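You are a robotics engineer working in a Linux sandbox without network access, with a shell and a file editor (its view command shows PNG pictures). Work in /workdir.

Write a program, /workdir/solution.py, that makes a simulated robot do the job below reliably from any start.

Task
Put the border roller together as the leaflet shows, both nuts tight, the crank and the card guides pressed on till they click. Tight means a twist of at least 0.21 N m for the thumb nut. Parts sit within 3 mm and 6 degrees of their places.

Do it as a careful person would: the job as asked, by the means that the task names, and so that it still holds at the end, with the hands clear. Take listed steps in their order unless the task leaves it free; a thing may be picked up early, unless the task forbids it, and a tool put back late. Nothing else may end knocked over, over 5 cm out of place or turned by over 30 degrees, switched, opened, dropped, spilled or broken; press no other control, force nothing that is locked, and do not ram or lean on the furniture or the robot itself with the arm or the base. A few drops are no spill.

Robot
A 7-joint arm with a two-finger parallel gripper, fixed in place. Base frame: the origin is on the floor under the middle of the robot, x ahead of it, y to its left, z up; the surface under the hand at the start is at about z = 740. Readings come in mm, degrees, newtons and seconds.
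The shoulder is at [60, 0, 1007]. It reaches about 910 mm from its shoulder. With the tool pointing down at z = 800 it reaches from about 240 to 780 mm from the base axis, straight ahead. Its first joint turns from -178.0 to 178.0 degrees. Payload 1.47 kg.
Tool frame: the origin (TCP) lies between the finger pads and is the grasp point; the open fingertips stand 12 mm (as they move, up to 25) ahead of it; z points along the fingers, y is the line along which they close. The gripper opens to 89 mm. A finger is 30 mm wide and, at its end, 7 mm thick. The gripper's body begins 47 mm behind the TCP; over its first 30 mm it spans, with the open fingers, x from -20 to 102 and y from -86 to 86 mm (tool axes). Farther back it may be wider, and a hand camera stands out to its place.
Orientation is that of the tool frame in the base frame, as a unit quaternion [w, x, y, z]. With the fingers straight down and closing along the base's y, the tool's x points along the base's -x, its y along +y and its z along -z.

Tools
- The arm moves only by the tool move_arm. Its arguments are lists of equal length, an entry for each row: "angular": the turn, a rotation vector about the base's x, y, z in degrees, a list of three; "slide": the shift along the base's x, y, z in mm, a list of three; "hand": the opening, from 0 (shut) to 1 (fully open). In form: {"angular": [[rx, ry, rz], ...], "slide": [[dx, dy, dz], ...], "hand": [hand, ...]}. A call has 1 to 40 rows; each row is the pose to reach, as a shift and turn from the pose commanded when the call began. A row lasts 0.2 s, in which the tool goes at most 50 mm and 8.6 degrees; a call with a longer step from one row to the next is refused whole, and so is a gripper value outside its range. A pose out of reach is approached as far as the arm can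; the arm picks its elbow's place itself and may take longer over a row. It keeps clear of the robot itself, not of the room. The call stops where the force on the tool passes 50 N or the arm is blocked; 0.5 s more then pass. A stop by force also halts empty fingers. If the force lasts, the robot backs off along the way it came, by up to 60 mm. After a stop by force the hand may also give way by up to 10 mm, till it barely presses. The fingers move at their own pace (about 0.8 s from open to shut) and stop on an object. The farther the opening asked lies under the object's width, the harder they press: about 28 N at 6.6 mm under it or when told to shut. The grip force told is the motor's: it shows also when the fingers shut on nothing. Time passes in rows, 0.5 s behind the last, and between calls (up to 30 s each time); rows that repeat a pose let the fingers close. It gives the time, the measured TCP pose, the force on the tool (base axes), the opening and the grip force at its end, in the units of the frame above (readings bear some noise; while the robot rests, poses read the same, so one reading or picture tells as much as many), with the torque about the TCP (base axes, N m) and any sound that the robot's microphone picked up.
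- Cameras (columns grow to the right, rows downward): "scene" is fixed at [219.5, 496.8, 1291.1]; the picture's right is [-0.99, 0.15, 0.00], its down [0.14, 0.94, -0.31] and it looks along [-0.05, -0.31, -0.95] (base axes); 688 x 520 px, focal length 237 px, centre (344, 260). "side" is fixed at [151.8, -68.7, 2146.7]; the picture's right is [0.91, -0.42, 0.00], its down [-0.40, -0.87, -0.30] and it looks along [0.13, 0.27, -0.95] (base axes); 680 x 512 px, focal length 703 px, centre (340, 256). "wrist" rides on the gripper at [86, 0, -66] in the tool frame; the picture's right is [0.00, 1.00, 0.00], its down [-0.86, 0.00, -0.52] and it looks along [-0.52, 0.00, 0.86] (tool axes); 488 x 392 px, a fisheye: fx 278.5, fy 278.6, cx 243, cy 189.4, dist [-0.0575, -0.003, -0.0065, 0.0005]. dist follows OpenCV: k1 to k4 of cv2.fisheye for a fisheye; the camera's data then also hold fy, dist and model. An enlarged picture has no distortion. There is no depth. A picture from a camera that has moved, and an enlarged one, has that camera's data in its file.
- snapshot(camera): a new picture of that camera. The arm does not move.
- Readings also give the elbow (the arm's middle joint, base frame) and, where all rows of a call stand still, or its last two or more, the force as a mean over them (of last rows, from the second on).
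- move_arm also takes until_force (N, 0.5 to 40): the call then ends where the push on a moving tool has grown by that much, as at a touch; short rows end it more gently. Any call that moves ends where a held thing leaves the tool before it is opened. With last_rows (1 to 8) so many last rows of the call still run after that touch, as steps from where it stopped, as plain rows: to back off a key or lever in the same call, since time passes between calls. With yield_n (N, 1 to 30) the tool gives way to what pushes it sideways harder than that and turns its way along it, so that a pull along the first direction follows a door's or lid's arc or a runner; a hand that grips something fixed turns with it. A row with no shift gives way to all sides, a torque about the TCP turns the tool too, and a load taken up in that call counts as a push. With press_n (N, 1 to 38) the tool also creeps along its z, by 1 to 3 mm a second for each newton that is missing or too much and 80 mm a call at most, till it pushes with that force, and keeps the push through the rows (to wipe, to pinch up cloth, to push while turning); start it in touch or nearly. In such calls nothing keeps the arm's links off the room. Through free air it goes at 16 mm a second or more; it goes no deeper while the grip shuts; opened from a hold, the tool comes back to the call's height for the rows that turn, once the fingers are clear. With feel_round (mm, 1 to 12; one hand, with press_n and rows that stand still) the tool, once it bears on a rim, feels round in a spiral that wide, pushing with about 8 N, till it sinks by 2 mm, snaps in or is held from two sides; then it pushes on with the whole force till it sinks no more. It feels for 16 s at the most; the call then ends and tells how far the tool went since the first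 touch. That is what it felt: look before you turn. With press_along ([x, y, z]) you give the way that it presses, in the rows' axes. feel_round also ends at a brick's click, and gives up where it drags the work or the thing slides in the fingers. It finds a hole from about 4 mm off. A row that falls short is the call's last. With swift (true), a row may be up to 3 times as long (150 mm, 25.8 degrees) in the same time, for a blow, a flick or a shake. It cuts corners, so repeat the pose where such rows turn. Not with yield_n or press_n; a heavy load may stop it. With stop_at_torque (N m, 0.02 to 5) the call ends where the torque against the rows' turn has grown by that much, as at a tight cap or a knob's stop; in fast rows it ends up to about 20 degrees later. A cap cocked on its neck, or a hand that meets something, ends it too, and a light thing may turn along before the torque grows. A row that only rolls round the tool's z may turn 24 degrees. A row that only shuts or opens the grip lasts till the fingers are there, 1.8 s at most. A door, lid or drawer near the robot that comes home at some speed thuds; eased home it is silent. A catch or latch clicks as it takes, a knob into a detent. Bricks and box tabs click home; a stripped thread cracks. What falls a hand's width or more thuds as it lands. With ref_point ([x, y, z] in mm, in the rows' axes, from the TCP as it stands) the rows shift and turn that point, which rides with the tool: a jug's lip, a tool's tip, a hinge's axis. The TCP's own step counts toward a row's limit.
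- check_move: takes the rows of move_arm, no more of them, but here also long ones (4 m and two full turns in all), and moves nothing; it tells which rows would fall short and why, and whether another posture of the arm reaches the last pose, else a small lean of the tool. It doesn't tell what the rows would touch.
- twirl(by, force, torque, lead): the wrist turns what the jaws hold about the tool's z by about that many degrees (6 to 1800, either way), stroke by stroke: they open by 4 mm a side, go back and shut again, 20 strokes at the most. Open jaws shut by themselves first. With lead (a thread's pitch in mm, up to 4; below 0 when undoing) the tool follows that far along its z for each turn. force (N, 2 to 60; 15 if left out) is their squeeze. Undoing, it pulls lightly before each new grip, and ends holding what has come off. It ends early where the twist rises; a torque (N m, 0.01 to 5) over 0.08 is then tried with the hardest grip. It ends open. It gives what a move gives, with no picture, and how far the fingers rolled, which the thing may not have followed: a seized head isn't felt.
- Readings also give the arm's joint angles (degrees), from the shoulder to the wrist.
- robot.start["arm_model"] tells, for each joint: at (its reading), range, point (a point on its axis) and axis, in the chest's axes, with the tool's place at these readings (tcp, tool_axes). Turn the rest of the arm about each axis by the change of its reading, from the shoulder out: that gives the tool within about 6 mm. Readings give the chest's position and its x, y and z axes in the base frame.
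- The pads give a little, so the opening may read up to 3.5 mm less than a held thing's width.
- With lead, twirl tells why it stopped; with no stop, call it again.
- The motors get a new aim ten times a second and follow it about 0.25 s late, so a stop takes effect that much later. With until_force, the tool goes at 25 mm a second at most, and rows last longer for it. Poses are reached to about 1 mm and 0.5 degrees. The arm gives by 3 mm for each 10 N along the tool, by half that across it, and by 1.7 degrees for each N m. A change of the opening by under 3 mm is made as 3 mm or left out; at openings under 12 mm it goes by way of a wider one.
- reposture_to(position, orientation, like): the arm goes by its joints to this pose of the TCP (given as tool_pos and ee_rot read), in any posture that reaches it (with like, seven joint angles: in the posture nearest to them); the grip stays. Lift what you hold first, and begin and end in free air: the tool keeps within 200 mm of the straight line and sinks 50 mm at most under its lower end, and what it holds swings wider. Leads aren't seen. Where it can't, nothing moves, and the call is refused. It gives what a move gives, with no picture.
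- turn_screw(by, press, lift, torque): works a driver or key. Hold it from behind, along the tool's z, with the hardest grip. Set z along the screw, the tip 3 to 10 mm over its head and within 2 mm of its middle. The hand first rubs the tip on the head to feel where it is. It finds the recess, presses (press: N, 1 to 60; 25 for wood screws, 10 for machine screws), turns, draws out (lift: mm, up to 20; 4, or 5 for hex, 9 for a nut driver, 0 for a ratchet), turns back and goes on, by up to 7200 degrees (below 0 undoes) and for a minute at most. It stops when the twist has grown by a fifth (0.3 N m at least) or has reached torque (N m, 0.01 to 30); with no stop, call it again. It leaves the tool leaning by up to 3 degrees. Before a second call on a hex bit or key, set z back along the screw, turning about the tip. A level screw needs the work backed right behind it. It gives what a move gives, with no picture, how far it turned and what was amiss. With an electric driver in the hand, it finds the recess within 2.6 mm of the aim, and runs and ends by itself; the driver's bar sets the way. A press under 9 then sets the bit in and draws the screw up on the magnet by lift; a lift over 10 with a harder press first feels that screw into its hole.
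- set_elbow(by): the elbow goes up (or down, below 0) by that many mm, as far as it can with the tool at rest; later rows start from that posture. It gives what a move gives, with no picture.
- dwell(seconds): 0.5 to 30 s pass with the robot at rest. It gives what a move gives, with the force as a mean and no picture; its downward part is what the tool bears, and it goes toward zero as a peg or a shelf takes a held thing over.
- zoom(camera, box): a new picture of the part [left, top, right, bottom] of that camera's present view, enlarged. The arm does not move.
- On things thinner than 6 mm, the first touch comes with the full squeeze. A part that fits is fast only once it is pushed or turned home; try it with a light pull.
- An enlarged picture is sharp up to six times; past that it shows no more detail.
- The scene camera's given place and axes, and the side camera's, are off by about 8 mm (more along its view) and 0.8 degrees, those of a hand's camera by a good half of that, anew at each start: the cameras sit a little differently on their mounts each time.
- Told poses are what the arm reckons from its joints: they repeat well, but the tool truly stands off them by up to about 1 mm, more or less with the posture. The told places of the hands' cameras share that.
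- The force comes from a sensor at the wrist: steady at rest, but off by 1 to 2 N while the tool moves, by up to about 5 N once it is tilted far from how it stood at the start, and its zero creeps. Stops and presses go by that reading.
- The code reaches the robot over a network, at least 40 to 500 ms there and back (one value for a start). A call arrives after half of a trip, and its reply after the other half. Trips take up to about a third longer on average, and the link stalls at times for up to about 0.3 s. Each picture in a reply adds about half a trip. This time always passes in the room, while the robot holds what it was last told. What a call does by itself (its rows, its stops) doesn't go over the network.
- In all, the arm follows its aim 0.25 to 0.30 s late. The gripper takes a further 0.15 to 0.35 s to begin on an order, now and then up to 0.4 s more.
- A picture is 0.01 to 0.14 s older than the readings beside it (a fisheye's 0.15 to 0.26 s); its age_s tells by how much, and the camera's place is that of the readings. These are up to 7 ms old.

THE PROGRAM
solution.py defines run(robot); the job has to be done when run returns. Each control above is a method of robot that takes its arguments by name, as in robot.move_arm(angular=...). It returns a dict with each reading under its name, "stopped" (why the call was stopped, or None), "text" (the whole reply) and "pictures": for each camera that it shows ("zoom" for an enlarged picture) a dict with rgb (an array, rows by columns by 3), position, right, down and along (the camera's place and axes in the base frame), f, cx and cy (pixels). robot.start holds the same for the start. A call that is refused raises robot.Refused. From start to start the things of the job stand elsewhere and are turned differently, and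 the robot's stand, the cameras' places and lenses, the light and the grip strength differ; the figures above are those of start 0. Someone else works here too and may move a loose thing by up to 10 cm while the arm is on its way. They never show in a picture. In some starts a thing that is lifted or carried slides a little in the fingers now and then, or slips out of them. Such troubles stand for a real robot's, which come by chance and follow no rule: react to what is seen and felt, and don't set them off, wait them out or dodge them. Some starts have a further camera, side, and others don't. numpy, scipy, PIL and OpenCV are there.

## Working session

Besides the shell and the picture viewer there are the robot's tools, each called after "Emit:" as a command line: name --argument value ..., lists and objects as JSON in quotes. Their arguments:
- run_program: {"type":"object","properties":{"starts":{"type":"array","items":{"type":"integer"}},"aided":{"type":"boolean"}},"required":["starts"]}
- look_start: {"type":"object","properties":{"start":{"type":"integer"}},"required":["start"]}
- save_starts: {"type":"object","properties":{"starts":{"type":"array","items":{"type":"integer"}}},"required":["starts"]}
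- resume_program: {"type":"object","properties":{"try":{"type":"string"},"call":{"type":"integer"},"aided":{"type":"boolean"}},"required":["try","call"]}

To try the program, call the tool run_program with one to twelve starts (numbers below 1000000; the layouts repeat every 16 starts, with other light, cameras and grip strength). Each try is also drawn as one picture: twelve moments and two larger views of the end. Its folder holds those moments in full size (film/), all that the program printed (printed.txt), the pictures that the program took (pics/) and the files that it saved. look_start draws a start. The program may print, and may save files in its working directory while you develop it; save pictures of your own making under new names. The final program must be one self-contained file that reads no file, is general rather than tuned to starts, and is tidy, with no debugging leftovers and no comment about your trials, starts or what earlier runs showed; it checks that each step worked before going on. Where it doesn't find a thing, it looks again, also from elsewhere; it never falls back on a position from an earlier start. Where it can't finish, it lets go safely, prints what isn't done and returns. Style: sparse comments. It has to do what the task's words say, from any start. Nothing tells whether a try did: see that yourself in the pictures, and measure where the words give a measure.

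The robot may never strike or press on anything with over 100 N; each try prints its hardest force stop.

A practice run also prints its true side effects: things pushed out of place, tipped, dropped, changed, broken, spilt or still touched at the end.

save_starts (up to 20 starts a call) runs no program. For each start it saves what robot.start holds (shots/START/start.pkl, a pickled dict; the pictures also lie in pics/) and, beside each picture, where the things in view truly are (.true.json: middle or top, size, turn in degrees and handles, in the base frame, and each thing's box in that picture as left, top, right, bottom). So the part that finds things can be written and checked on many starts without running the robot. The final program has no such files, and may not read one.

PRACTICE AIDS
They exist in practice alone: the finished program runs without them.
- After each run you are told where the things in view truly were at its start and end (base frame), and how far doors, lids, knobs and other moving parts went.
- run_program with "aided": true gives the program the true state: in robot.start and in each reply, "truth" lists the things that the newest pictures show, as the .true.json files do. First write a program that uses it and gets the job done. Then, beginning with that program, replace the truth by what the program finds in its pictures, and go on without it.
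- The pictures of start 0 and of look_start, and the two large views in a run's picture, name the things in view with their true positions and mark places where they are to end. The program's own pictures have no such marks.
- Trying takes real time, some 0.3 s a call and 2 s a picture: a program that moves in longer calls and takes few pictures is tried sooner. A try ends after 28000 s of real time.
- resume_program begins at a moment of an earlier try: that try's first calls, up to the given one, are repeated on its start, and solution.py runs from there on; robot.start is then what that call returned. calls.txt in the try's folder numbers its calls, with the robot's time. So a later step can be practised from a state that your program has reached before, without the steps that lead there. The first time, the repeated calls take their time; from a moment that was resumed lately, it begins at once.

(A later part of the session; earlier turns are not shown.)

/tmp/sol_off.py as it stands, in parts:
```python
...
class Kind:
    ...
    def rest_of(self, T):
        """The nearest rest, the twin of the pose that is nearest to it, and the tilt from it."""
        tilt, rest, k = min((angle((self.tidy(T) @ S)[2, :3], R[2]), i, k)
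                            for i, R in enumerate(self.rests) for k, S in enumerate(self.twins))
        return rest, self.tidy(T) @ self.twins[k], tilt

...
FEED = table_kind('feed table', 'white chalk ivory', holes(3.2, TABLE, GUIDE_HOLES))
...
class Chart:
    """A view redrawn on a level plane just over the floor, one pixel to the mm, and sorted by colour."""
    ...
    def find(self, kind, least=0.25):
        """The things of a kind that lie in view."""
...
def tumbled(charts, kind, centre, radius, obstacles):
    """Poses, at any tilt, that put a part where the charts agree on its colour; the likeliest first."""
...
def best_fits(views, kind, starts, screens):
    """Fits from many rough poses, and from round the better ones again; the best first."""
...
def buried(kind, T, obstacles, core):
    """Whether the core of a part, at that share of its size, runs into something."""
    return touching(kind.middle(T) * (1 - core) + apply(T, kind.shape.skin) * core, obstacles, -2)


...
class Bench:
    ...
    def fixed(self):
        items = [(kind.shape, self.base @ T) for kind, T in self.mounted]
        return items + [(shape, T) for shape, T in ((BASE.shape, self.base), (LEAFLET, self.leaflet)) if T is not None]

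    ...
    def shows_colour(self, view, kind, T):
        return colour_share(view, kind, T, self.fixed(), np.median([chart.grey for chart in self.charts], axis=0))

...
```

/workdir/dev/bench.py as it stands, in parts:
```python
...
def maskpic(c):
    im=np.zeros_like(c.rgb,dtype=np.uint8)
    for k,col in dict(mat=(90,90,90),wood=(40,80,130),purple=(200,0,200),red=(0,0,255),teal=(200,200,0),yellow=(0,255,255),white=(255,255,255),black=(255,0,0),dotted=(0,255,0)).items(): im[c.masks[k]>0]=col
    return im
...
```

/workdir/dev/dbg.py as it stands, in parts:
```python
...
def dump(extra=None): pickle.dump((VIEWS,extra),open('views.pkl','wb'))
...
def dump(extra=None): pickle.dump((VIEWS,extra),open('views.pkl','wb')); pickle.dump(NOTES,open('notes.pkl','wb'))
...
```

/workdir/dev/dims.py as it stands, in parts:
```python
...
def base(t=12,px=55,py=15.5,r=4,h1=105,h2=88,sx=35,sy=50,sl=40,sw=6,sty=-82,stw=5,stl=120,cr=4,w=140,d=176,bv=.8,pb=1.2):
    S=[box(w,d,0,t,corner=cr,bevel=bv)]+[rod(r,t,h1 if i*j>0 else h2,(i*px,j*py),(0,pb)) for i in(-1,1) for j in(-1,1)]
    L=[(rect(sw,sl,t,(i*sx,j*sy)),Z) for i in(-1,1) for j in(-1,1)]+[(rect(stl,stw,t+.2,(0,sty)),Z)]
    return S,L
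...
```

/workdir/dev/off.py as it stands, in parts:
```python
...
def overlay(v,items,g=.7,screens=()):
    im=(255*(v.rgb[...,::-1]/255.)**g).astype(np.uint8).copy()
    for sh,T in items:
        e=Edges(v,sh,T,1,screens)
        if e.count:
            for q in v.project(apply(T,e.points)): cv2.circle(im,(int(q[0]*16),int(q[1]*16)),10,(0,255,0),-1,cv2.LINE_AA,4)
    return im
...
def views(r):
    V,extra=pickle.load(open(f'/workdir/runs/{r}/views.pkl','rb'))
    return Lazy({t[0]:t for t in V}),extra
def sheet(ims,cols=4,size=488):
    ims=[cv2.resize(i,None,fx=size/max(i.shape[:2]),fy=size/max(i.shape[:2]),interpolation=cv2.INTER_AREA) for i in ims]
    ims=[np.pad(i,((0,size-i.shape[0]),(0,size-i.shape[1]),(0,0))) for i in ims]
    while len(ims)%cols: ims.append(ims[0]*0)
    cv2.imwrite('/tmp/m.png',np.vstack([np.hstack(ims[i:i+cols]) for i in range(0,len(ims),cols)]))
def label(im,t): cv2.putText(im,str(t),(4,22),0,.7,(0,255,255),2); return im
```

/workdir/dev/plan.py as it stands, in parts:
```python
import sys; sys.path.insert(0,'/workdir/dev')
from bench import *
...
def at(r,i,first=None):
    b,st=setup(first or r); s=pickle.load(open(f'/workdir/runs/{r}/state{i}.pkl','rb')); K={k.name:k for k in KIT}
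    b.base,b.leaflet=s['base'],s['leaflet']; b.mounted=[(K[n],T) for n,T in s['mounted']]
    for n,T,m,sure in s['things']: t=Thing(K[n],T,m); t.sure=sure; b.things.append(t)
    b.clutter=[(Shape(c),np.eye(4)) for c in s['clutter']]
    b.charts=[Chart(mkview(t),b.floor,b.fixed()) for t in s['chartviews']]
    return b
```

View /tmp/m.png

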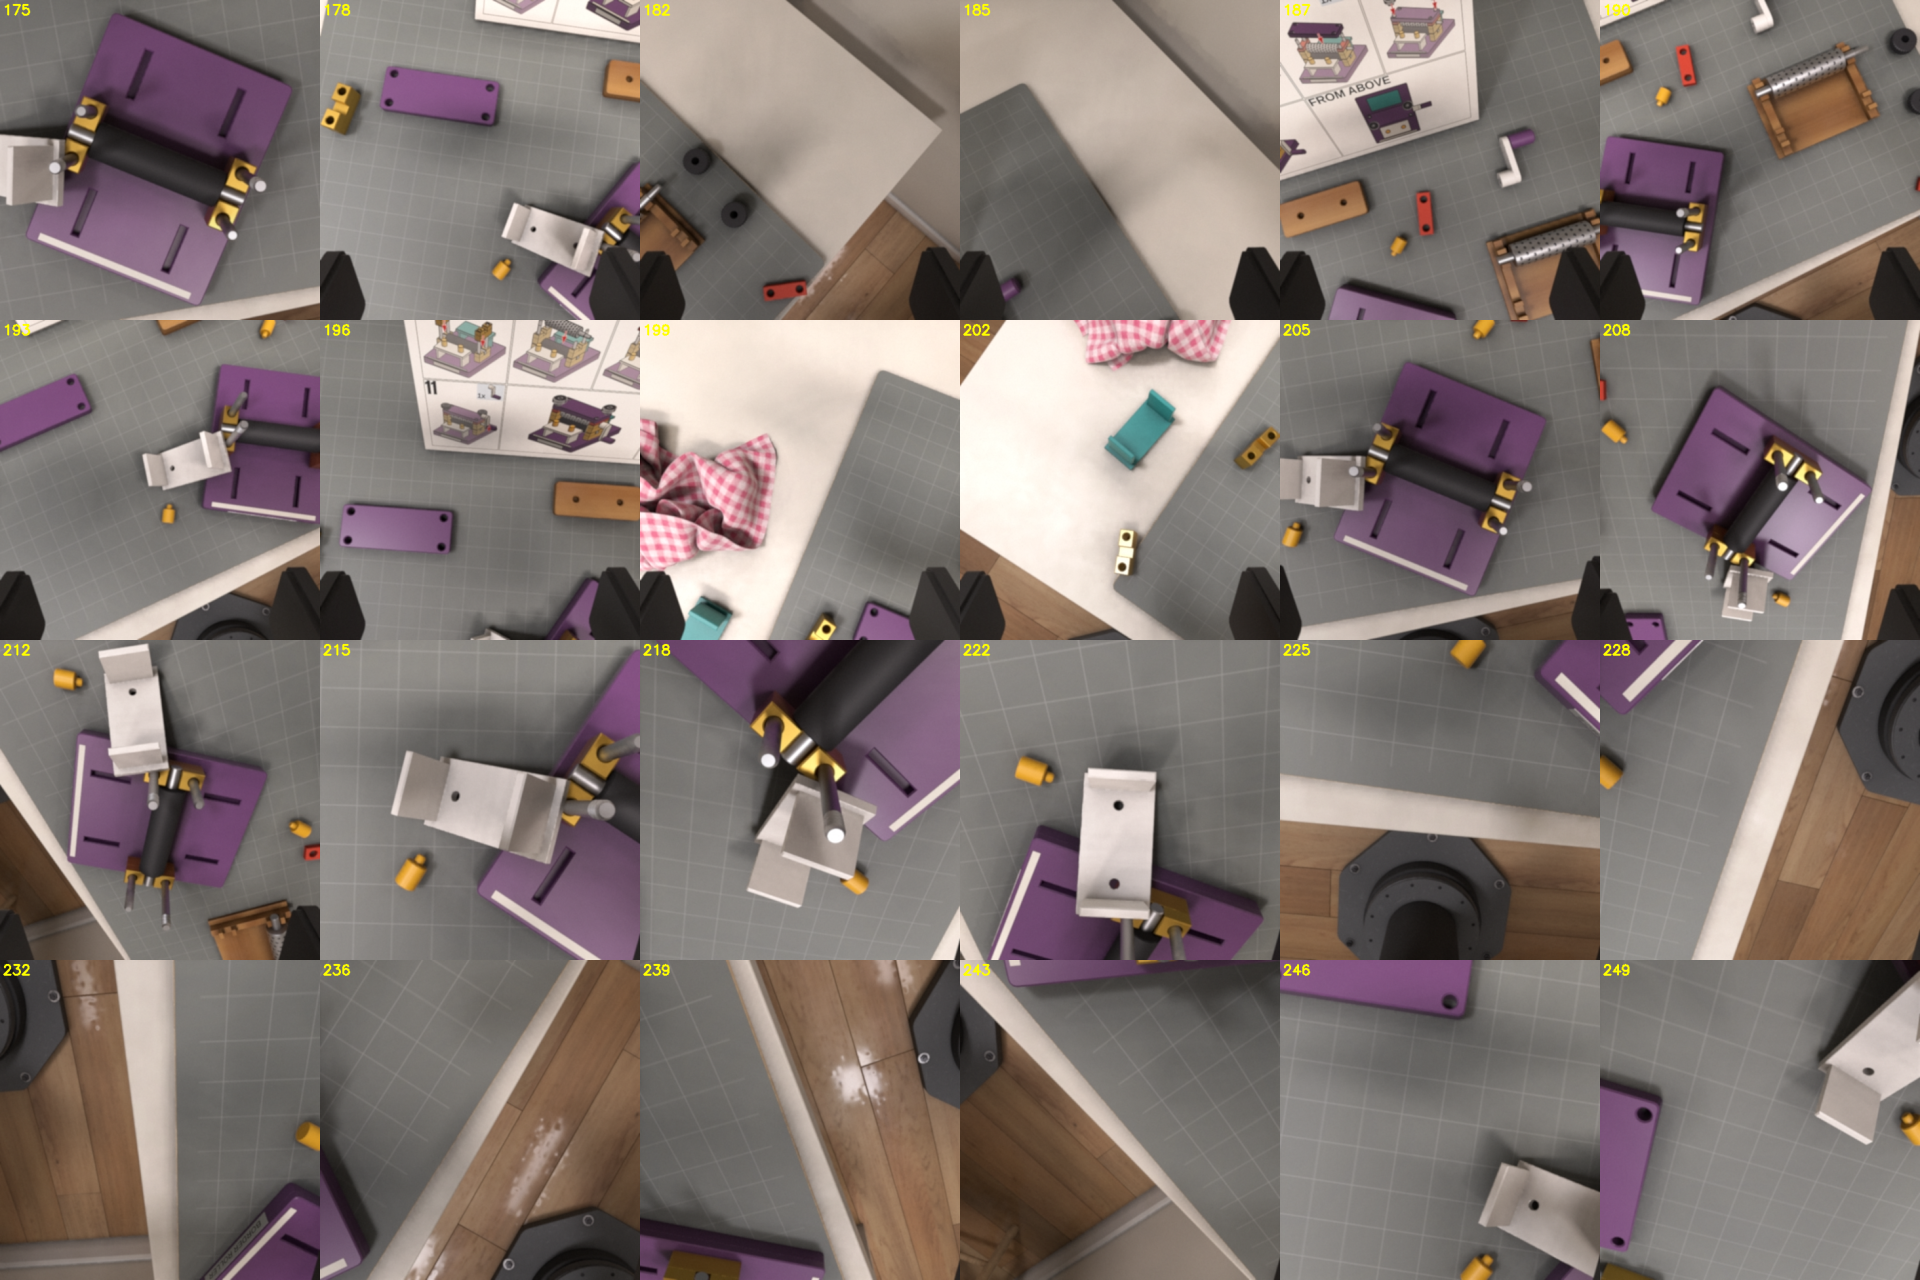

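```bash
cd /workdir/dev; cat > /tmp/a.py <<'E'
import sys; sys.path.insert(0,'/workdir/dev')
from plan import *
V,ex=views('045_start191')
b=at('045_start191',3); kind=FEED; fixed=b.fixed()
vs=[V[k] for k in (215,218,222)]
print(b.floor, b.base[:3,3])
eye=vs[0].frame[:3,3]; place=np.r_[eye[:2],b.floor]; print(place)
radius,middle=85,place+15*Z
charts=[Chart(v,b.floor) for v in vs]
t=time.time()
g=[th for c in charts for th in c.find(kind,0.1) if np.linalg.norm(th.middle-middle)<radius]
print([(round(x.merit,2),x.middle) for x in g])
starts=[x.T for x in sorted(g,key=lambda x:-x.merit)[:10]]
tb=tumbled(charts,kind,place,radius,fixed); print(len(tb),time.time()-t)
for T in tb[:15]: print(kind.middle(T),kind.rest_of(T)[::2])
F=best_fits(vs,kind,starts+tb,fixed); print(time.time()-t)
for T,s in F[:6]: print(round(s,2),kind.middle(T),kind.rest_of(T)[::2],buried(kind,T,fixed,.67),[round(b.shows_colour(v,kind,T),2) for v in vs])
pickle.dump(F,open('/tmp/F.pkl','wb'))
sheet([overlay(v,[(kind.shape,F[0][0])],1,fixed) for v in vs]+[maskpic(c) for c in charts],3,488)
E
OMP_NUM_THREADS=1 python3 /tmp/a.py; cat p3_vis.py
```

```text
745.6248675727088 [512.96 297.96 745.62]
[455.1  386.9  745.62]
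[(0.26, array([451.31, 391.54, 785.28])), (0.24, array([452.68, 388.43, 765.37])), (0.11, array([441.59, 318.02, 765.83]))]
100 5.5525171756744385
[460.36 395.3  790.34] (1, 6.58942624447748)
[459.07 397.13 786.32] (1, 6.589426244477424)
[449.27 398.58 786.32] (1, 6.58942624447748)
[458.31 403.85 802.06] (1, 30.768863852334682)
[449.18 398.88 796.54] (1, 5.7397896757273195)
[460.33 392.37 786.32] (1, 6.58942624447748)
[463.09 375.58 786.32] (1, 6.58942624447748)
[459.2  385.88 790.34] (1, 6.58942624447748)
[466.65 389.78 791.56] (1, 27.513469505548475)
[464.35 376.31 786.32] (1, 6.58942624447748)
[452.25 398.73 784.13] (1, 18.7525110779606)
[453.19 369.78 782.64] (1, 18.020184228150427)
[445.25 378.15 782.29] (1, 6.58942624447748)
[464.42 395.65 782.64] (1, 18.020184228150427)
[446.93 391.24 784.48] (1, 5.7397896757273195)
21.88917827606201
0.62 [453.14 389.01 786.94] (3, 34.26974433518576) False [1.0, 0.99, 1.0]
0.62 [453.14 389.01 786.94] (3, 34.27164656921925) False [1.0, 0.99, 1.0]
0.44 [450.5  392.46 786.93] (3, 39.0647020294835) False [1.0, 1.0, 1.0]
0.43 [450.53 392.36 786.81] (3, 39.022916815478034) False [1.0, 0.99, 1.0]
0.43 [450.53 392.37 786.82] (3, 39.03118753551581) False [1.0, 0.99, 1.0]
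0.41 [452.12 385.57 767.26] (0, 13.54439575669637) True [1.0, 0.99, 1.0]
# ---------------------------------------------------------------- pictures

def contrast(change):
    """The strength of a change in tones; one of colour counts more than one of brightness."""
    grey = change.mean(-1, keepdims=True)
    return np.sqrt(grey[..., 0] ** 2 + 3 * ((change - grey) ** 2).sum(-1))


class View:
    """A picture with its camera. `frame` is the camera's pose: x right, y down, z along."""

    def __init__(self, picture, tool=None, width=0.0):
        self.rgb = np.asarray(picture['rgb'])
        self.f = np.array([picture['f'], picture.get('fy', picture['f'])], float)
        self.c = np.array([picture['cx'], picture['cy']], float)
        self.dist = np.array(picture['dist'], float) if picture.get('model') == 'fisheye' else None
        if self.dist is None:
            self.c -= 0.5
        axes = np.column_stack([picture[k] for k in ('right', 'down', 'along')])
        self.frame = self.told = pose(picture['position'], Rotation.from_matrix(axes).as_matrix())
        self.tool, self.screens = tool, [] if tool is None else [(hand(width, False), tool)]
        self.size = np.array(self.rgb.shape[1::-1])
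        self.tones = cv2.GaussianBlur(np.log(self.rgb.astype(np.float32) + 25), (0, 0), 0.9)
        self.grain = np.median(contrast(np.gradient(self.tones[::4], axis=1)) * np.exp(self.tones[::4].mean(2)))

    def mounted(self, mount):
        """The camera's pose, given its place in the tool and the turn of its axes from the told ones."""
        R = self.tool[:3, :3]
        return pose(apply(self.tool, mount[:3]), rot(R @ mount[3:], 1) @ self.told[:3, :3])

    def pixels(self, points):
        """The pixels of points given in the camera's axes."""
        if self.dist is None:
            return points[..., :2] / np.maximum(points[..., 2:], 1e-3) * self.f + self.c
        r = np.maximum(np.hypot(points[..., 0], points[..., 1]), 1e-9)
        t = np.minimum(np.arctan2(r, points[..., 2]), 1.45)
        bent = t * np.polyval([*self.dist[::-1], 1], t * t)
        return points[..., :2] * (bent / r)[..., None] * self.f + self.c

    def project(self, points):
        return self.pixels(apply(inv(self.frame), points))

    def rays(self, pixels):
        q = (np.asarray(pixels, float) - self.c) / self.f
        if self.dist is None:
            return unit(np.concatenate([q, np.ones_like(q[..., :1])], -1)) @ self.frame[:3, :3].T
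        bent = np.maximum(np.linalg.norm(q, axis=-1, keepdims=True), 1e-9)
        t = bent
        for _ in range(8):
            t = np.minimum(bent / np.polyval([*self.dist[::-1], 1], t * t), 1.45)
        return np.concatenate([q / bent * np.sin(t), np.cos(t)], -1) @ self.frame[:3, :3].T

    def onto(self, pixels, height):
        d, eye = self.rays(pixels), self.frame[:3, 3]
        return eye + d * ((height - eye[2]) / np.minimum(d[..., 2:], -1e-3))

    def shows(self, pixels, margin=2):
        return ((pixels >= margin) & (pixels < self.size - 1 - margin)).all(-1)

    def sample(self, image, pixels):
        q = pixels.astype(np.float32)
        return cv2.remap(image, q[..., 0], q[..., 1], cv2.INTER_LINEAR, borderMode=cv2.BORDER_REPLICATE)

    def blocked(self, points, screens, slack=0.3):
        hidden = np.zeros(len(points), bool)
        for shape, T in [*self.screens, *screens]:
            K = inv(T)
            hidden |= shape.hides(apply(K, self.frame[:3, 3]), apply(K, points), slack)
        return hidden


class Edges:
    """A shape's edges in one view, each matched with the likeliest edge in the picture."""

    def __init__(self, view, shape, T, span, screens=()):
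        M = inv(view.frame) @ T
        eye = inv(M)[:3, 3]
        self.view, self.scale = view, np.linalg.norm(shape.vertices - eye, axis=1).mean() / view.f[0]
        edges, t = shape.outline(eye, np.clip(4 * self.scale, 0.7, shape.radius / 8))
        a, b = (shape.vertices[shape.ends[edges, k]] for k in (0, 1))
        points = a + (b - a) * t[:, None]
        px = view.pixels(apply(M, points))
        keep = view.shows(px, 4) & (apply(M, points)[:, 2] > 20)
        own = shape.drawn[edges]
        keep[keep] = ~np.where(own[keep], shape.hides(eye, points[keep] + 1.5 * shape.left[edges[keep]]),
                               shape.hides(eye, points[keep]))
        keep[keep] = ~view.blocked(apply(T, points[keep]), screens)
        self.points, px = points[keep], px[keep]
        self.count = len(px)
        if not self.count:
            return
        ahead = unit(view.pixels(apply(M, self.points + 0.1 * unit(b - a)[keep])) - px)
        self.normal = ahead[:, ::-1] * [1, -1]
        n = int(np.clip(span / self.scale, 3, 70)) + 1
        s = np.arange(-n, n + 1)
        line = px[:, None] + s[:, None] * self.normal[:, None]
        profile = sum(view.sample(view.tones, line + k * ahead[:, None]) for k in (-2, 0, 2)) / 3
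        power = contrast(np.gradient(profile, axis=1))
        peak = (power[:, 1:-1] >= power[:, :-2]) & (power[:, 1:-1] > power[:, 2:])
        merit = peak * np.minimum(power[:, 1:-1], 0.12) ** 0.8 * np.exp(-1.2 * (s[1:-1] / n) ** 2)
        k, rows = merit.argmax(1) + 1, np.arange(len(px))
        before, best, after = power[rows, k - 1], power[rows, k], power[rows, k + 1]
        shift = s[k] + np.clip(0.5 * (before - after) / np.minimum(before - 2 * best + after, -1e-9), -1, 1)
        self.target = px + shift[:, None] * self.normal
        noise = 2 * view.grain * np.exp(-profile[rows, k].mean(1))
        self.trust = np.clip((best - np.maximum(noise, 0.008)) / 0.025, 0, 1) * peak[rows, k - 1]

    def errors(self, T, frame=None):
        """How far (mm, across the line of sight) each edge stands off its match."""
        M = inv(self.view.frame if frame is None else frame) @ T
        return ((self.view.pixels(apply(M, self.points)) - self.target) * self.normal).sum(1) * self.scale


def fit(views, shape, T, loose, span=4.0, screens=(), axes=None):
    """Refine a pose on the pictures' edges; returns it with the share of its edges that were found in place.

    `loose` is how far it may be off along and about `axes` (those of the room at its middle if left out).
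    """
    first = pose(apply(T, shape.middle)) if axes is None else axes
    A, K, loose, share = first, inv(first) @ T, np.array(loose, float), 0.0
    for span in np.geomspace(span, 0.6, int(3 * np.log(span / 0.6)) + 2):
        found = [e for e in (Edges(v, shape, A @ K, span, screens) for v in views) if e.count]
        if sum(e.count for e in found) < 15:
            return T, 0.0
        trust = np.concatenate([e.trust for e in found])
        grain = np.concatenate([np.full(e.count, e.scale) for e in found])
        width = np.maximum(0.35 * span, 0.7 * grain)

        def errors(P):
            return np.concatenate([e.errors(P @ K) for e in found])

        r = errors(A)
        J = np.column_stack([(errors(A @ step(d)) - r) * 100 for d in np.eye(6) / 100])
        d, before = np.zeros(6), offset(first, A)
        for _ in range(6):
            w = trust / (1 + ((r + J @ d) / width) ** 2) ** 2 / (6 * width ** 2)
            d = -np.linalg.solve((J.T * w) @ J + np.diag(loose ** -2), (J.T * w) @ r + before / loose ** 2)
        A = A @ step(d)
        share = float(np.mean((np.abs(errors(A)) < np.maximum(0.4, 0.8 * grain)) & (trust > 0.1)))
    return A @ K, share


def search(views, shape, T, loose, span, screens=()):
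    """Like fit, from several places round the pose until one suits well."""
    best = (T, 0.0)
    for shift in [0 * Z, *ring(span, 0, n=6)]:
        best = max(best, fit(views, shape, shifted(T, shift), loose, span, screens), key=lambda f: f[1])
        if best[1] > 0.78:
            break
    return best


def stub_contrast(views, T):
    """How clearly a rod shows beyond a roller's journal at +x; 1 is the dividing line."""
    seen = []
    for view in views:
        across = unit(np.cross(T[:3, 0], T[:3, 3] - view.frame[:3, 3]))
        grid = apply(T, np.outer(np.linspace(68, 79, 12), X))[:, None] + np.outer(np.linspace(-5.5, 5.5, 23), across)
        pixels = view.project(grid)
        if view.shows(pixels).all() and view.blocked(grid.reshape(-1, 3), [(PLAIN.shape, T)]).mean() < 0.1:
            seen.append(np.abs(np.diff(np.median(view.sample(view.tones, pixels), axis=0), axis=0)).sum())
    return min(seen, default=1.0)


def stub_first(views, T):
    """The dotted roller's pose, turned so that its +x end is the one with the stub for the crank."""
    return max((T, T @ turn(Z, 180)), key=lambda T: stub_contrast(views, T))


def fit_part(views, kind, T, loose, span, screens=()):
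    shape = PLAIN.shape if kind is DOTTED else kind.shape
    T, share = fit(views, shape, T, loose, span, screens)
    for moves in kind.lookalikes():
        others = [fit(views, shape, kind.tidy(T) @ move, loose, span, screens) for move in moves[1:]]
        T, share = max([(T, share)] + others, key=lambda f: f[1])
    return stub_first(views, T) if kind is DOTTED else T, share


def colour_share(view, kind, T, screens, grey):
    """How much of a part's place shows its colour, in a light in which the mat looks `grey`."""
    points = apply(T, kind.coloured.skin)
    pixels = view.project(points)
    pixels = pixels[view.shows(pixels) & ~view.blocked(points, [*screens, (kind.shape, T)])]
    if len(pixels) < 8:
        return 0.0
    rgb = view.sample(cv2.GaussianBlur(view.rgb.astype(np.float32), (0, 0), 1.5), pixels[None])
    h, s, v = cv2.cvtColor(rgb * grey.mean() / grey, cv2.COLOR_RGB2HSV)[0].T
    hue = dict(red=0, yellow=48, teal=182, purple=290).get(kind.colour.split()[0])
    if hue is None:
        return float(np.mean(s * v < 0.22 * v + 8))
    return float(np.mean((np.abs(wrap(h - hue)) < (24 if hue < 90 else 42)) & (s > (0.25 if hue < 90 else 0.08))))


def fit_leaflet(views, T):
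    """The leaflet's pose, brought up to the line where the mat meets its white foot."""
    x, y, found = np.arange(-180.0, 181, 6), np.arange(-24.0, 25), []
    grid = apply(T, np.dstack([*np.meshgrid(x, y), np.zeros((len(y), len(x)))]))
    for view in views:
        pixels = view.project(grid)
        total = np.cumsum(view.sample(view.tones, pixels).mean(-1), axis=0)
        rise = (total[8:] - 2 * total[4:-4] + total[:-8]) / 4
        usable = view.shows(pixels).all(0) & (rise.max(0) > 0.25)
        found += zip(x[usable], y[4 + rise.argmax(0)][usable] + 0.5)
    if len(found) < 30:
        return T
    x, y = np.transpose(found)
    slope, shift = least_squares(lambda p: p[0] * x + p[1] - y, [0, np.median(y)], loss='cauchy').x
    return T @ pose(shift * Y, rot(Z, np.degrees(slope)))


def calibrate(views, poses, mount, floor=None):
    """The hand camera's mounting and the base's pose, from views in which the base was fitted one by one."""
    found = [Edges(view, BASE.shape, T, 0.8) for view, T in zip(views, poses)]

    def errors(x):
        T = poses[0] @ step(x[6:])
        edges = [e.errors(T, e.view.mounted(mount + x[:6])) * e.trust for e in found]
        level = [] if floor is None else np.tile([T[2, 3] - floor, 80 * T[2, 0], 80 * T[2, 1]], 200)
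        return np.concatenate(edges + [x[:6] / [30, 30, 30, 3, 3, 3], level])

    x = least_squares(errors, np.zeros(12), loss='soft_l1', f_scale=0.3).x
    return mount + x[:6], poses[0] @ step(x[6:]), float(np.median(np.abs(errors(x))))
```

View /tmp/m.png

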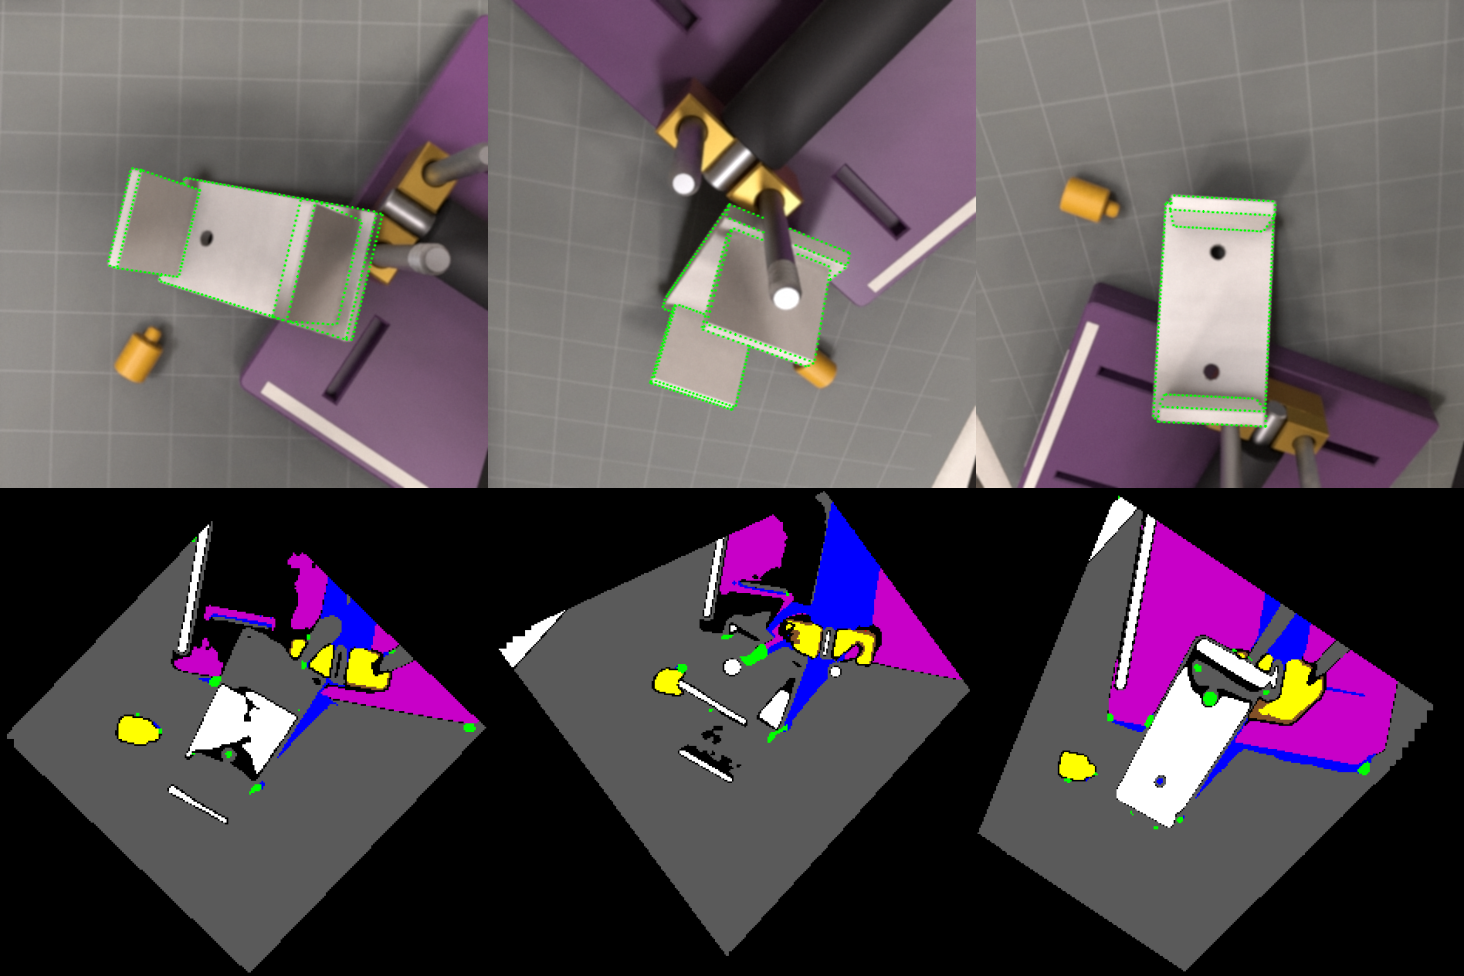

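```bash
cd /workdir/dev; cat > /tmp/a.py <<'E'
import sys; sys.path.insert(0,'/workdir/dev')
from plan import *
V,ex=views('045_start195')
ks=[k for k in V.keys() if k>=238]
print(ks)
sheet([label(V[k].rgb[...,::-1].copy(),k) for k in ks if k in (238,242,244,247,250,289,293,307,356)],4,400)
E
OMP_NUM_THREADS=1 python3 /tmp/a.py; sed -n 285,310p ../runs/045_start195/calls.txt | cut -c1-260; cat p5_arm.py; cat t_2.py
```

```text
[238, 242, 247, 250, 253, 259, 269, 270, 271, 277, 289, 293, 307, 310, 313, 316, 320, 324, 326, 329, 332, 335, 338, 342, 345, 348, 353, 356, 359, 362, 365, 369, 373, 375, 378, 381, 384, 387, 389, 392, 394, 397, 400, 403, 407, 410, 413, 418]
285 568.6 s move_arm
286 570.9 s move_arm
287 573.5 s reposture_to
288 575.8 s move_arm
289 576.0 s zoom
290 580.5 s move_arm
291 582.4 s reposture_to
292 583.8 s move_arm
293 584.1 s zoom
294 585.7 s move_arm
295 587.1 s move_arm
296 588.5 s move_arm
297 590.7 s move_arm
298 592.1 s move_arm
299 593.5 s move_arm
300 595.0 s move_arm
301 596.8 s move_arm
302 598.6 s move_arm
303 600.6 s move_arm
304 602.7 s move_arm
305 605.0 s reposture_to
306 606.4 s move_arm
307 606.7 s zoom
308 625.0 s reposture_to
309 626.4 s move_arm
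310 626.6 s zoom
# ---------------------------------------------------------------- the arm

DOWN = np.diag([-1.0, 1.0, -1.0])
FULL_WIDTH = 88.7


def turns(axes, radians):
    """Rotation matrices about one axis for many angles."""
    K = np.cross(np.eye(3), axes)
    s, c = np.sin(radians)[:, None, None], np.cos(radians)[:, None, None]
    return np.eye(3) + s * K + (1 - c) * (K @ K)


class Kinematics:
    def __init__(self, start):
        model = start['arm_model']
        chest = pose(start['chest position'], np.array(start['chest axes'], float).T)
        self.at, self.range = np.array(model['at']), np.array(model['range'])
        self.points, self.axes = apply(chest, model['point']), unit(np.array(model['axis']) @ chest[:3, :3].T)
        self.tool = tool_pose(start)
        self.shoulder = self.points[0]

    def forward(self, q):
        """Tool poses, joint places and joint axes for rows of joint angles."""
        q, T = np.asarray(q), np.tile(np.eye(4), (len(q), 1, 1))
        points, axes = np.empty((2, len(q), 7, 3))
        for i in range(7):
            points[:, i] = T[:, :3, :3] @ self.points[i] + T[:, :3, 3]
            axes[:, i] = T[:, :3, :3] @ self.axes[i]
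            link = np.tile(np.eye(4), (len(q), 1, 1))
            link[:, :3, :3] = turns(self.axes[i], np.radians(q[:, i] - self.at[i]))
            link[:, :3, 3] = self.points[i] - link[:, :3, :3] @ self.points[i]
            T = T @ link
        return T @ self.tool, points, axes

    def solve(self, goals, like=None):
        """Elbow-up joint angles for tool poses, and whether each pose is reached."""
        goals = np.asarray(goals)
        if like is None:
            wrist = goals[:, :3, 3] - 200 * goals[:, :3, 2] - self.shoulder
            q = np.tile([0.0, 20, 0, 95, 0, 75, 0], (len(goals), 1))
            q[:, 0] = np.degrees(np.arctan2(wrist[:, 1], wrist[:, 0]))
            D = self.forward(q)[0][:, :3, :3].transpose(0, 2, 1) @ goals[:, :3, :3]
            q[:, 6] = np.degrees(np.arctan2(D[:, 1, 0] - D[:, 0, 1], D[:, 0, 0] + D[:, 1, 1]))
        else:
            q = np.tile(np.asarray(like, float), (len(goals), 1))
        low, high = self.range[:, 0] + 4, self.range[:, 1] - 4
        low[3] = 32
        for k in range(45):
            q = np.clip(q, low, high)
            T, points, axes = self.forward(q)
            spin = Rotation.from_matrix(goals[:, :3, :3] @ T[:, :3, :3].transpose(0, 2, 1)).as_rotvec()
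            error = np.c_[(goals[:, :3, 3] - T[:, :3, 3]) / 300, spin]
            J = np.concatenate([np.cross(axes, T[:, None, :3, 3] - points) / 300, axes], 2).transpose(0, 2, 1)
            for _ in range(2):
                inverse = J.transpose(0, 2, 1) @ np.linalg.inv(J @ J.transpose(0, 2, 1) + 2e-3 * np.eye(6))
                pull = np.zeros_like(q)
                pull[:, 2] = -0.4 * np.radians(q[:, 2]) * (k < 25)
                dq = pull + (inverse @ (error - (J @ pull[..., None])[..., 0])[..., None])[..., 0]
                J = J * ~(((q <= low) & (dq < 0)) | ((q >= high) & (dq > 0)))[:, None]
            q = q + np.degrees(dq) * np.minimum(1, 0.4 / np.abs(dq).max(1, keepdims=True).clip(1e-9))
        return np.clip(q, low, high), np.abs(error).max(1) < 0.003


def tool_pose(reading):
    w, x, y, z = reading['ee_rot']
    return pose(reading['tool_pos'], Rotation.from_quat([x, y, z, w]).as_matrix())


class Mishap(Exception):
    """Something went otherwise than planned; the step is taken up again from a fresh look."""


class Refusal(Mishap):
    """The robot would not make a move."""


class Stuck(Exception):
    """The job cannot go on."""


class Arm:
    def __init__(self, robot):
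        self.robot, self.reading, self.kin = robot, robot.start, Kinematics(robot.start)
        self.opening, self.gripped, self.sounds = 1.0, None, []
        self.lens = View(robot.start['pictures']['wrist'])
        self.camera = inv(self.T) @ self.lens.told
        self.mount = np.r_[self.camera[:3, 3], 0, 0, 0]

    @property
    def T(self):
        return tool_pose(self.reading)

    @property
    def width(self):
        return self.reading['width']

    @property
    def force(self):
        return np.array(self.reading['contact_force'])

    @property
    def joints(self):
        return np.array(self.reading['joint angles'])

    def call(self, control, **arguments):
        try:
            self.reading = getattr(self.robot, control)(**arguments)
        except self.robot.Refused as refusal:
            raise Refusal(f'a move was refused ({refusal})') from refusal
        self.sounds += str(self.reading.get('heard') or '').replace(',', ' ').split()
        if self.gripped and self.width < self.gripped - min(6, self.gripped / 2):
            self.gripped = None
            raise Mishap('the part slipped out of the fingers')
        return self.reading['stopped']

    def rows(self, poses, **options):
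        T = self.T
        return self.call('move_arm', slide=[(P[:3, 3] - T[:3, 3]).tolist() for P in poses],
                         angular=[rotvec(P[:3, :3] @ T[:3, :3].T).tolist() for P in poses],
                         hand=[self.opening] * len(poses), **options)

    def line(self, goal, pace=30.0, **options):
        """Straight to a pose at `pace` mm a row; returns why it stopped short, if it did."""
        far, turned = apart(self.T, goal)
        n = int(np.clip(np.ceil(max(far / pace, turned / 7)), 1, 38))
        return self.rows([between(self.T, goal, min(i / n, 1)) for i in range(1, n + (1 if options else 3))], **options)

    def go(self, goal, pace=30.0):
        for _ in range(2):
            stopped = self.line(goal, pace)
            if stopped:
                raise Mishap(f'the arm was stopped ({stopped})')
            if reach(self.T, goal) < 5:
                return
        raise Mishap('the arm does not get there')

    def settle(self, goal):
        """As near to a pose as the motors' steps of 1 mm and half a degree allow."""
        for _ in range(3):
            T = self.T
            shift, turned = goal[:3, 3] - T[:3, 3], rotvec(goal[:3, :3] @ T[:3, :3].T)
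            if np.abs(shift).max() < 0.58 and np.abs(turned).max() < 0.33:
                break
            self.go(pose(T[:3, 3] + shift.round(), rot((2 * turned).round() / 2, 1) @ T[:3, :3]))

    def feel(self, shift, force, pace=5.0):
        """Shift the tool until something is touched; returns whether it was."""
        return bool(self.line(shifted(self.T, shift), pace, until_force=force))

    def rise(self, by):
        if by > 1:
            self.line(shifted(self.T, by * Z), 15)

    def jaws(self, width):
        before, self.gripped, self.opening = self.opening, None, min(1.0, width / FULL_WIDTH)
        if self.opening != before:
            self.rows([self.T] * 2)

    def grip(self, width):
        """Shut the fingers; returns whether they hold something of that width."""
        self.jaws(0)
        if -4.5 < self.width - width < 1.5:
            self.gripped = self.width
        return self.gripped is not None

    def swing_to(self, goal, q):
        """By the joints, in short stretches so that the path is the one that was checked."""
        start = self.joints
        n = int(np.ceil(max(abs(q[0] - start[0]) / 45, np.abs(q - start).max() / 100, 1)))
        for i in range(1, n + 1):
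            like = start + (q - start) * i / n
            P = goal if i == n else self.kin.forward([like])[0][0]
            x, y, z, w = Rotation.from_matrix(P[:3, :3]).as_quat()
            try:
                stopped = self.call('reposture_to', position=P[:3, 3].tolist(), orientation=[w, x, y, z],
                                    like=like.tolist())
            except Refusal:
                path = start + (q - start) * np.linspace(i - 1, i, 21)[1:, None] / n
                stopped = self.rows(list(self.kin.forward(path)[0]))
            if stopped:
                raise Mishap(f'the arm was stopped on its way ({stopped})')

    def aim(self, point, distance, yaw, elevation):
        """The tool pose from which the hand camera looks at a point."""
        R = rot(Z, yaw) @ rot(Y, elevation - 90 + angle(self.camera[:3, 2], Z)) @ DOWN
        return pose(point - R @ (self.mount[:3] + distance * self.camera[:3, 2]), R)

    def view(self, box=None):
        if box is None:
            picture = self.robot.snapshot(camera='wrist')['pictures']['wrist']
        else:
            picture = self.robot.zoom(camera='wrist', box=[round(float(v)) for v in box])['pictures']['zoom']
        view = View(picture, self.T, self.width)
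        view.frame = view.mounted(self.mount)
        return view

    def view_of(self, points, margin):
        """An enlarged picture of those points that the hand does not hide."""
        local = apply(inv(self.T @ pose(self.mount[:3], self.camera[:3, :3])), points)
        pixels = self.lens.pixels(local).clip(0, self.lens.size * [1, 0.8])
        half = np.ptp(pixels, axis=0).max() / 2 + margin * self.lens.f[0] / np.linalg.norm(local, axis=1).mean()
        half = round(np.clip(half, 42, 135))
        middle = np.clip((pixels.min(0) + pixels.max(0)) / 2, half, self.lens.size - half).round()
        return self.view([*(middle - half), *(middle + half)])
RESUME=None
def run(robot):
    robot=SPY[0]=Spy(robot); now=robot.start
    if RESUME: robot.start=pickle.load(open(f'/workdir/runs/{RESUME[0]}/start.pkl','rb'))
    pickle.dump(robot.start,open('start.pkl','wb'))
    j=Job(robot); t=_t.process_time(); first=0; j.arm.reading=now
    try:
        if RESUME:
            load_state(j,f'/workdir/runs/{RESUME[0]}/state{RESUME[1]}.pkl'); first=RESUME[1]
            if os.path.exists('/workdir/dev/patch.py'): exec(open('/workdir/dev/patch.py').read())
        else:
            j.get_ready(); log('cal',j.arm.mount,j.base[:3,3],heading(j.base[:,0]),_t.process_time()-t)
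            log(' | '.join(k.name[:5]+':'+''.join(' %.2f/%d'%(th.merit,k.rest_of(th.T)[0]) for th in j.things if th.kind is k) for k in KIT))
        for i,step in list(enumerate(STEPS))[first:]:
            print('STEP',i,step.kind.name,robot.n,'%.0f'%(_t.process_time()-t),file=LOG); save_state(j,i)
            j.do(step)
        print('DONE')
    except Exception as e: traceback.print_exc(file=LOG); print('FAILED',len(j.mounted),repr(e)[:100])
    try: j.withdraw()
    except Exception: traceback.print_exc(file=LOG)
    dump((j.base,j.leaflet,j.floor,robot.start.get('truth')))
```

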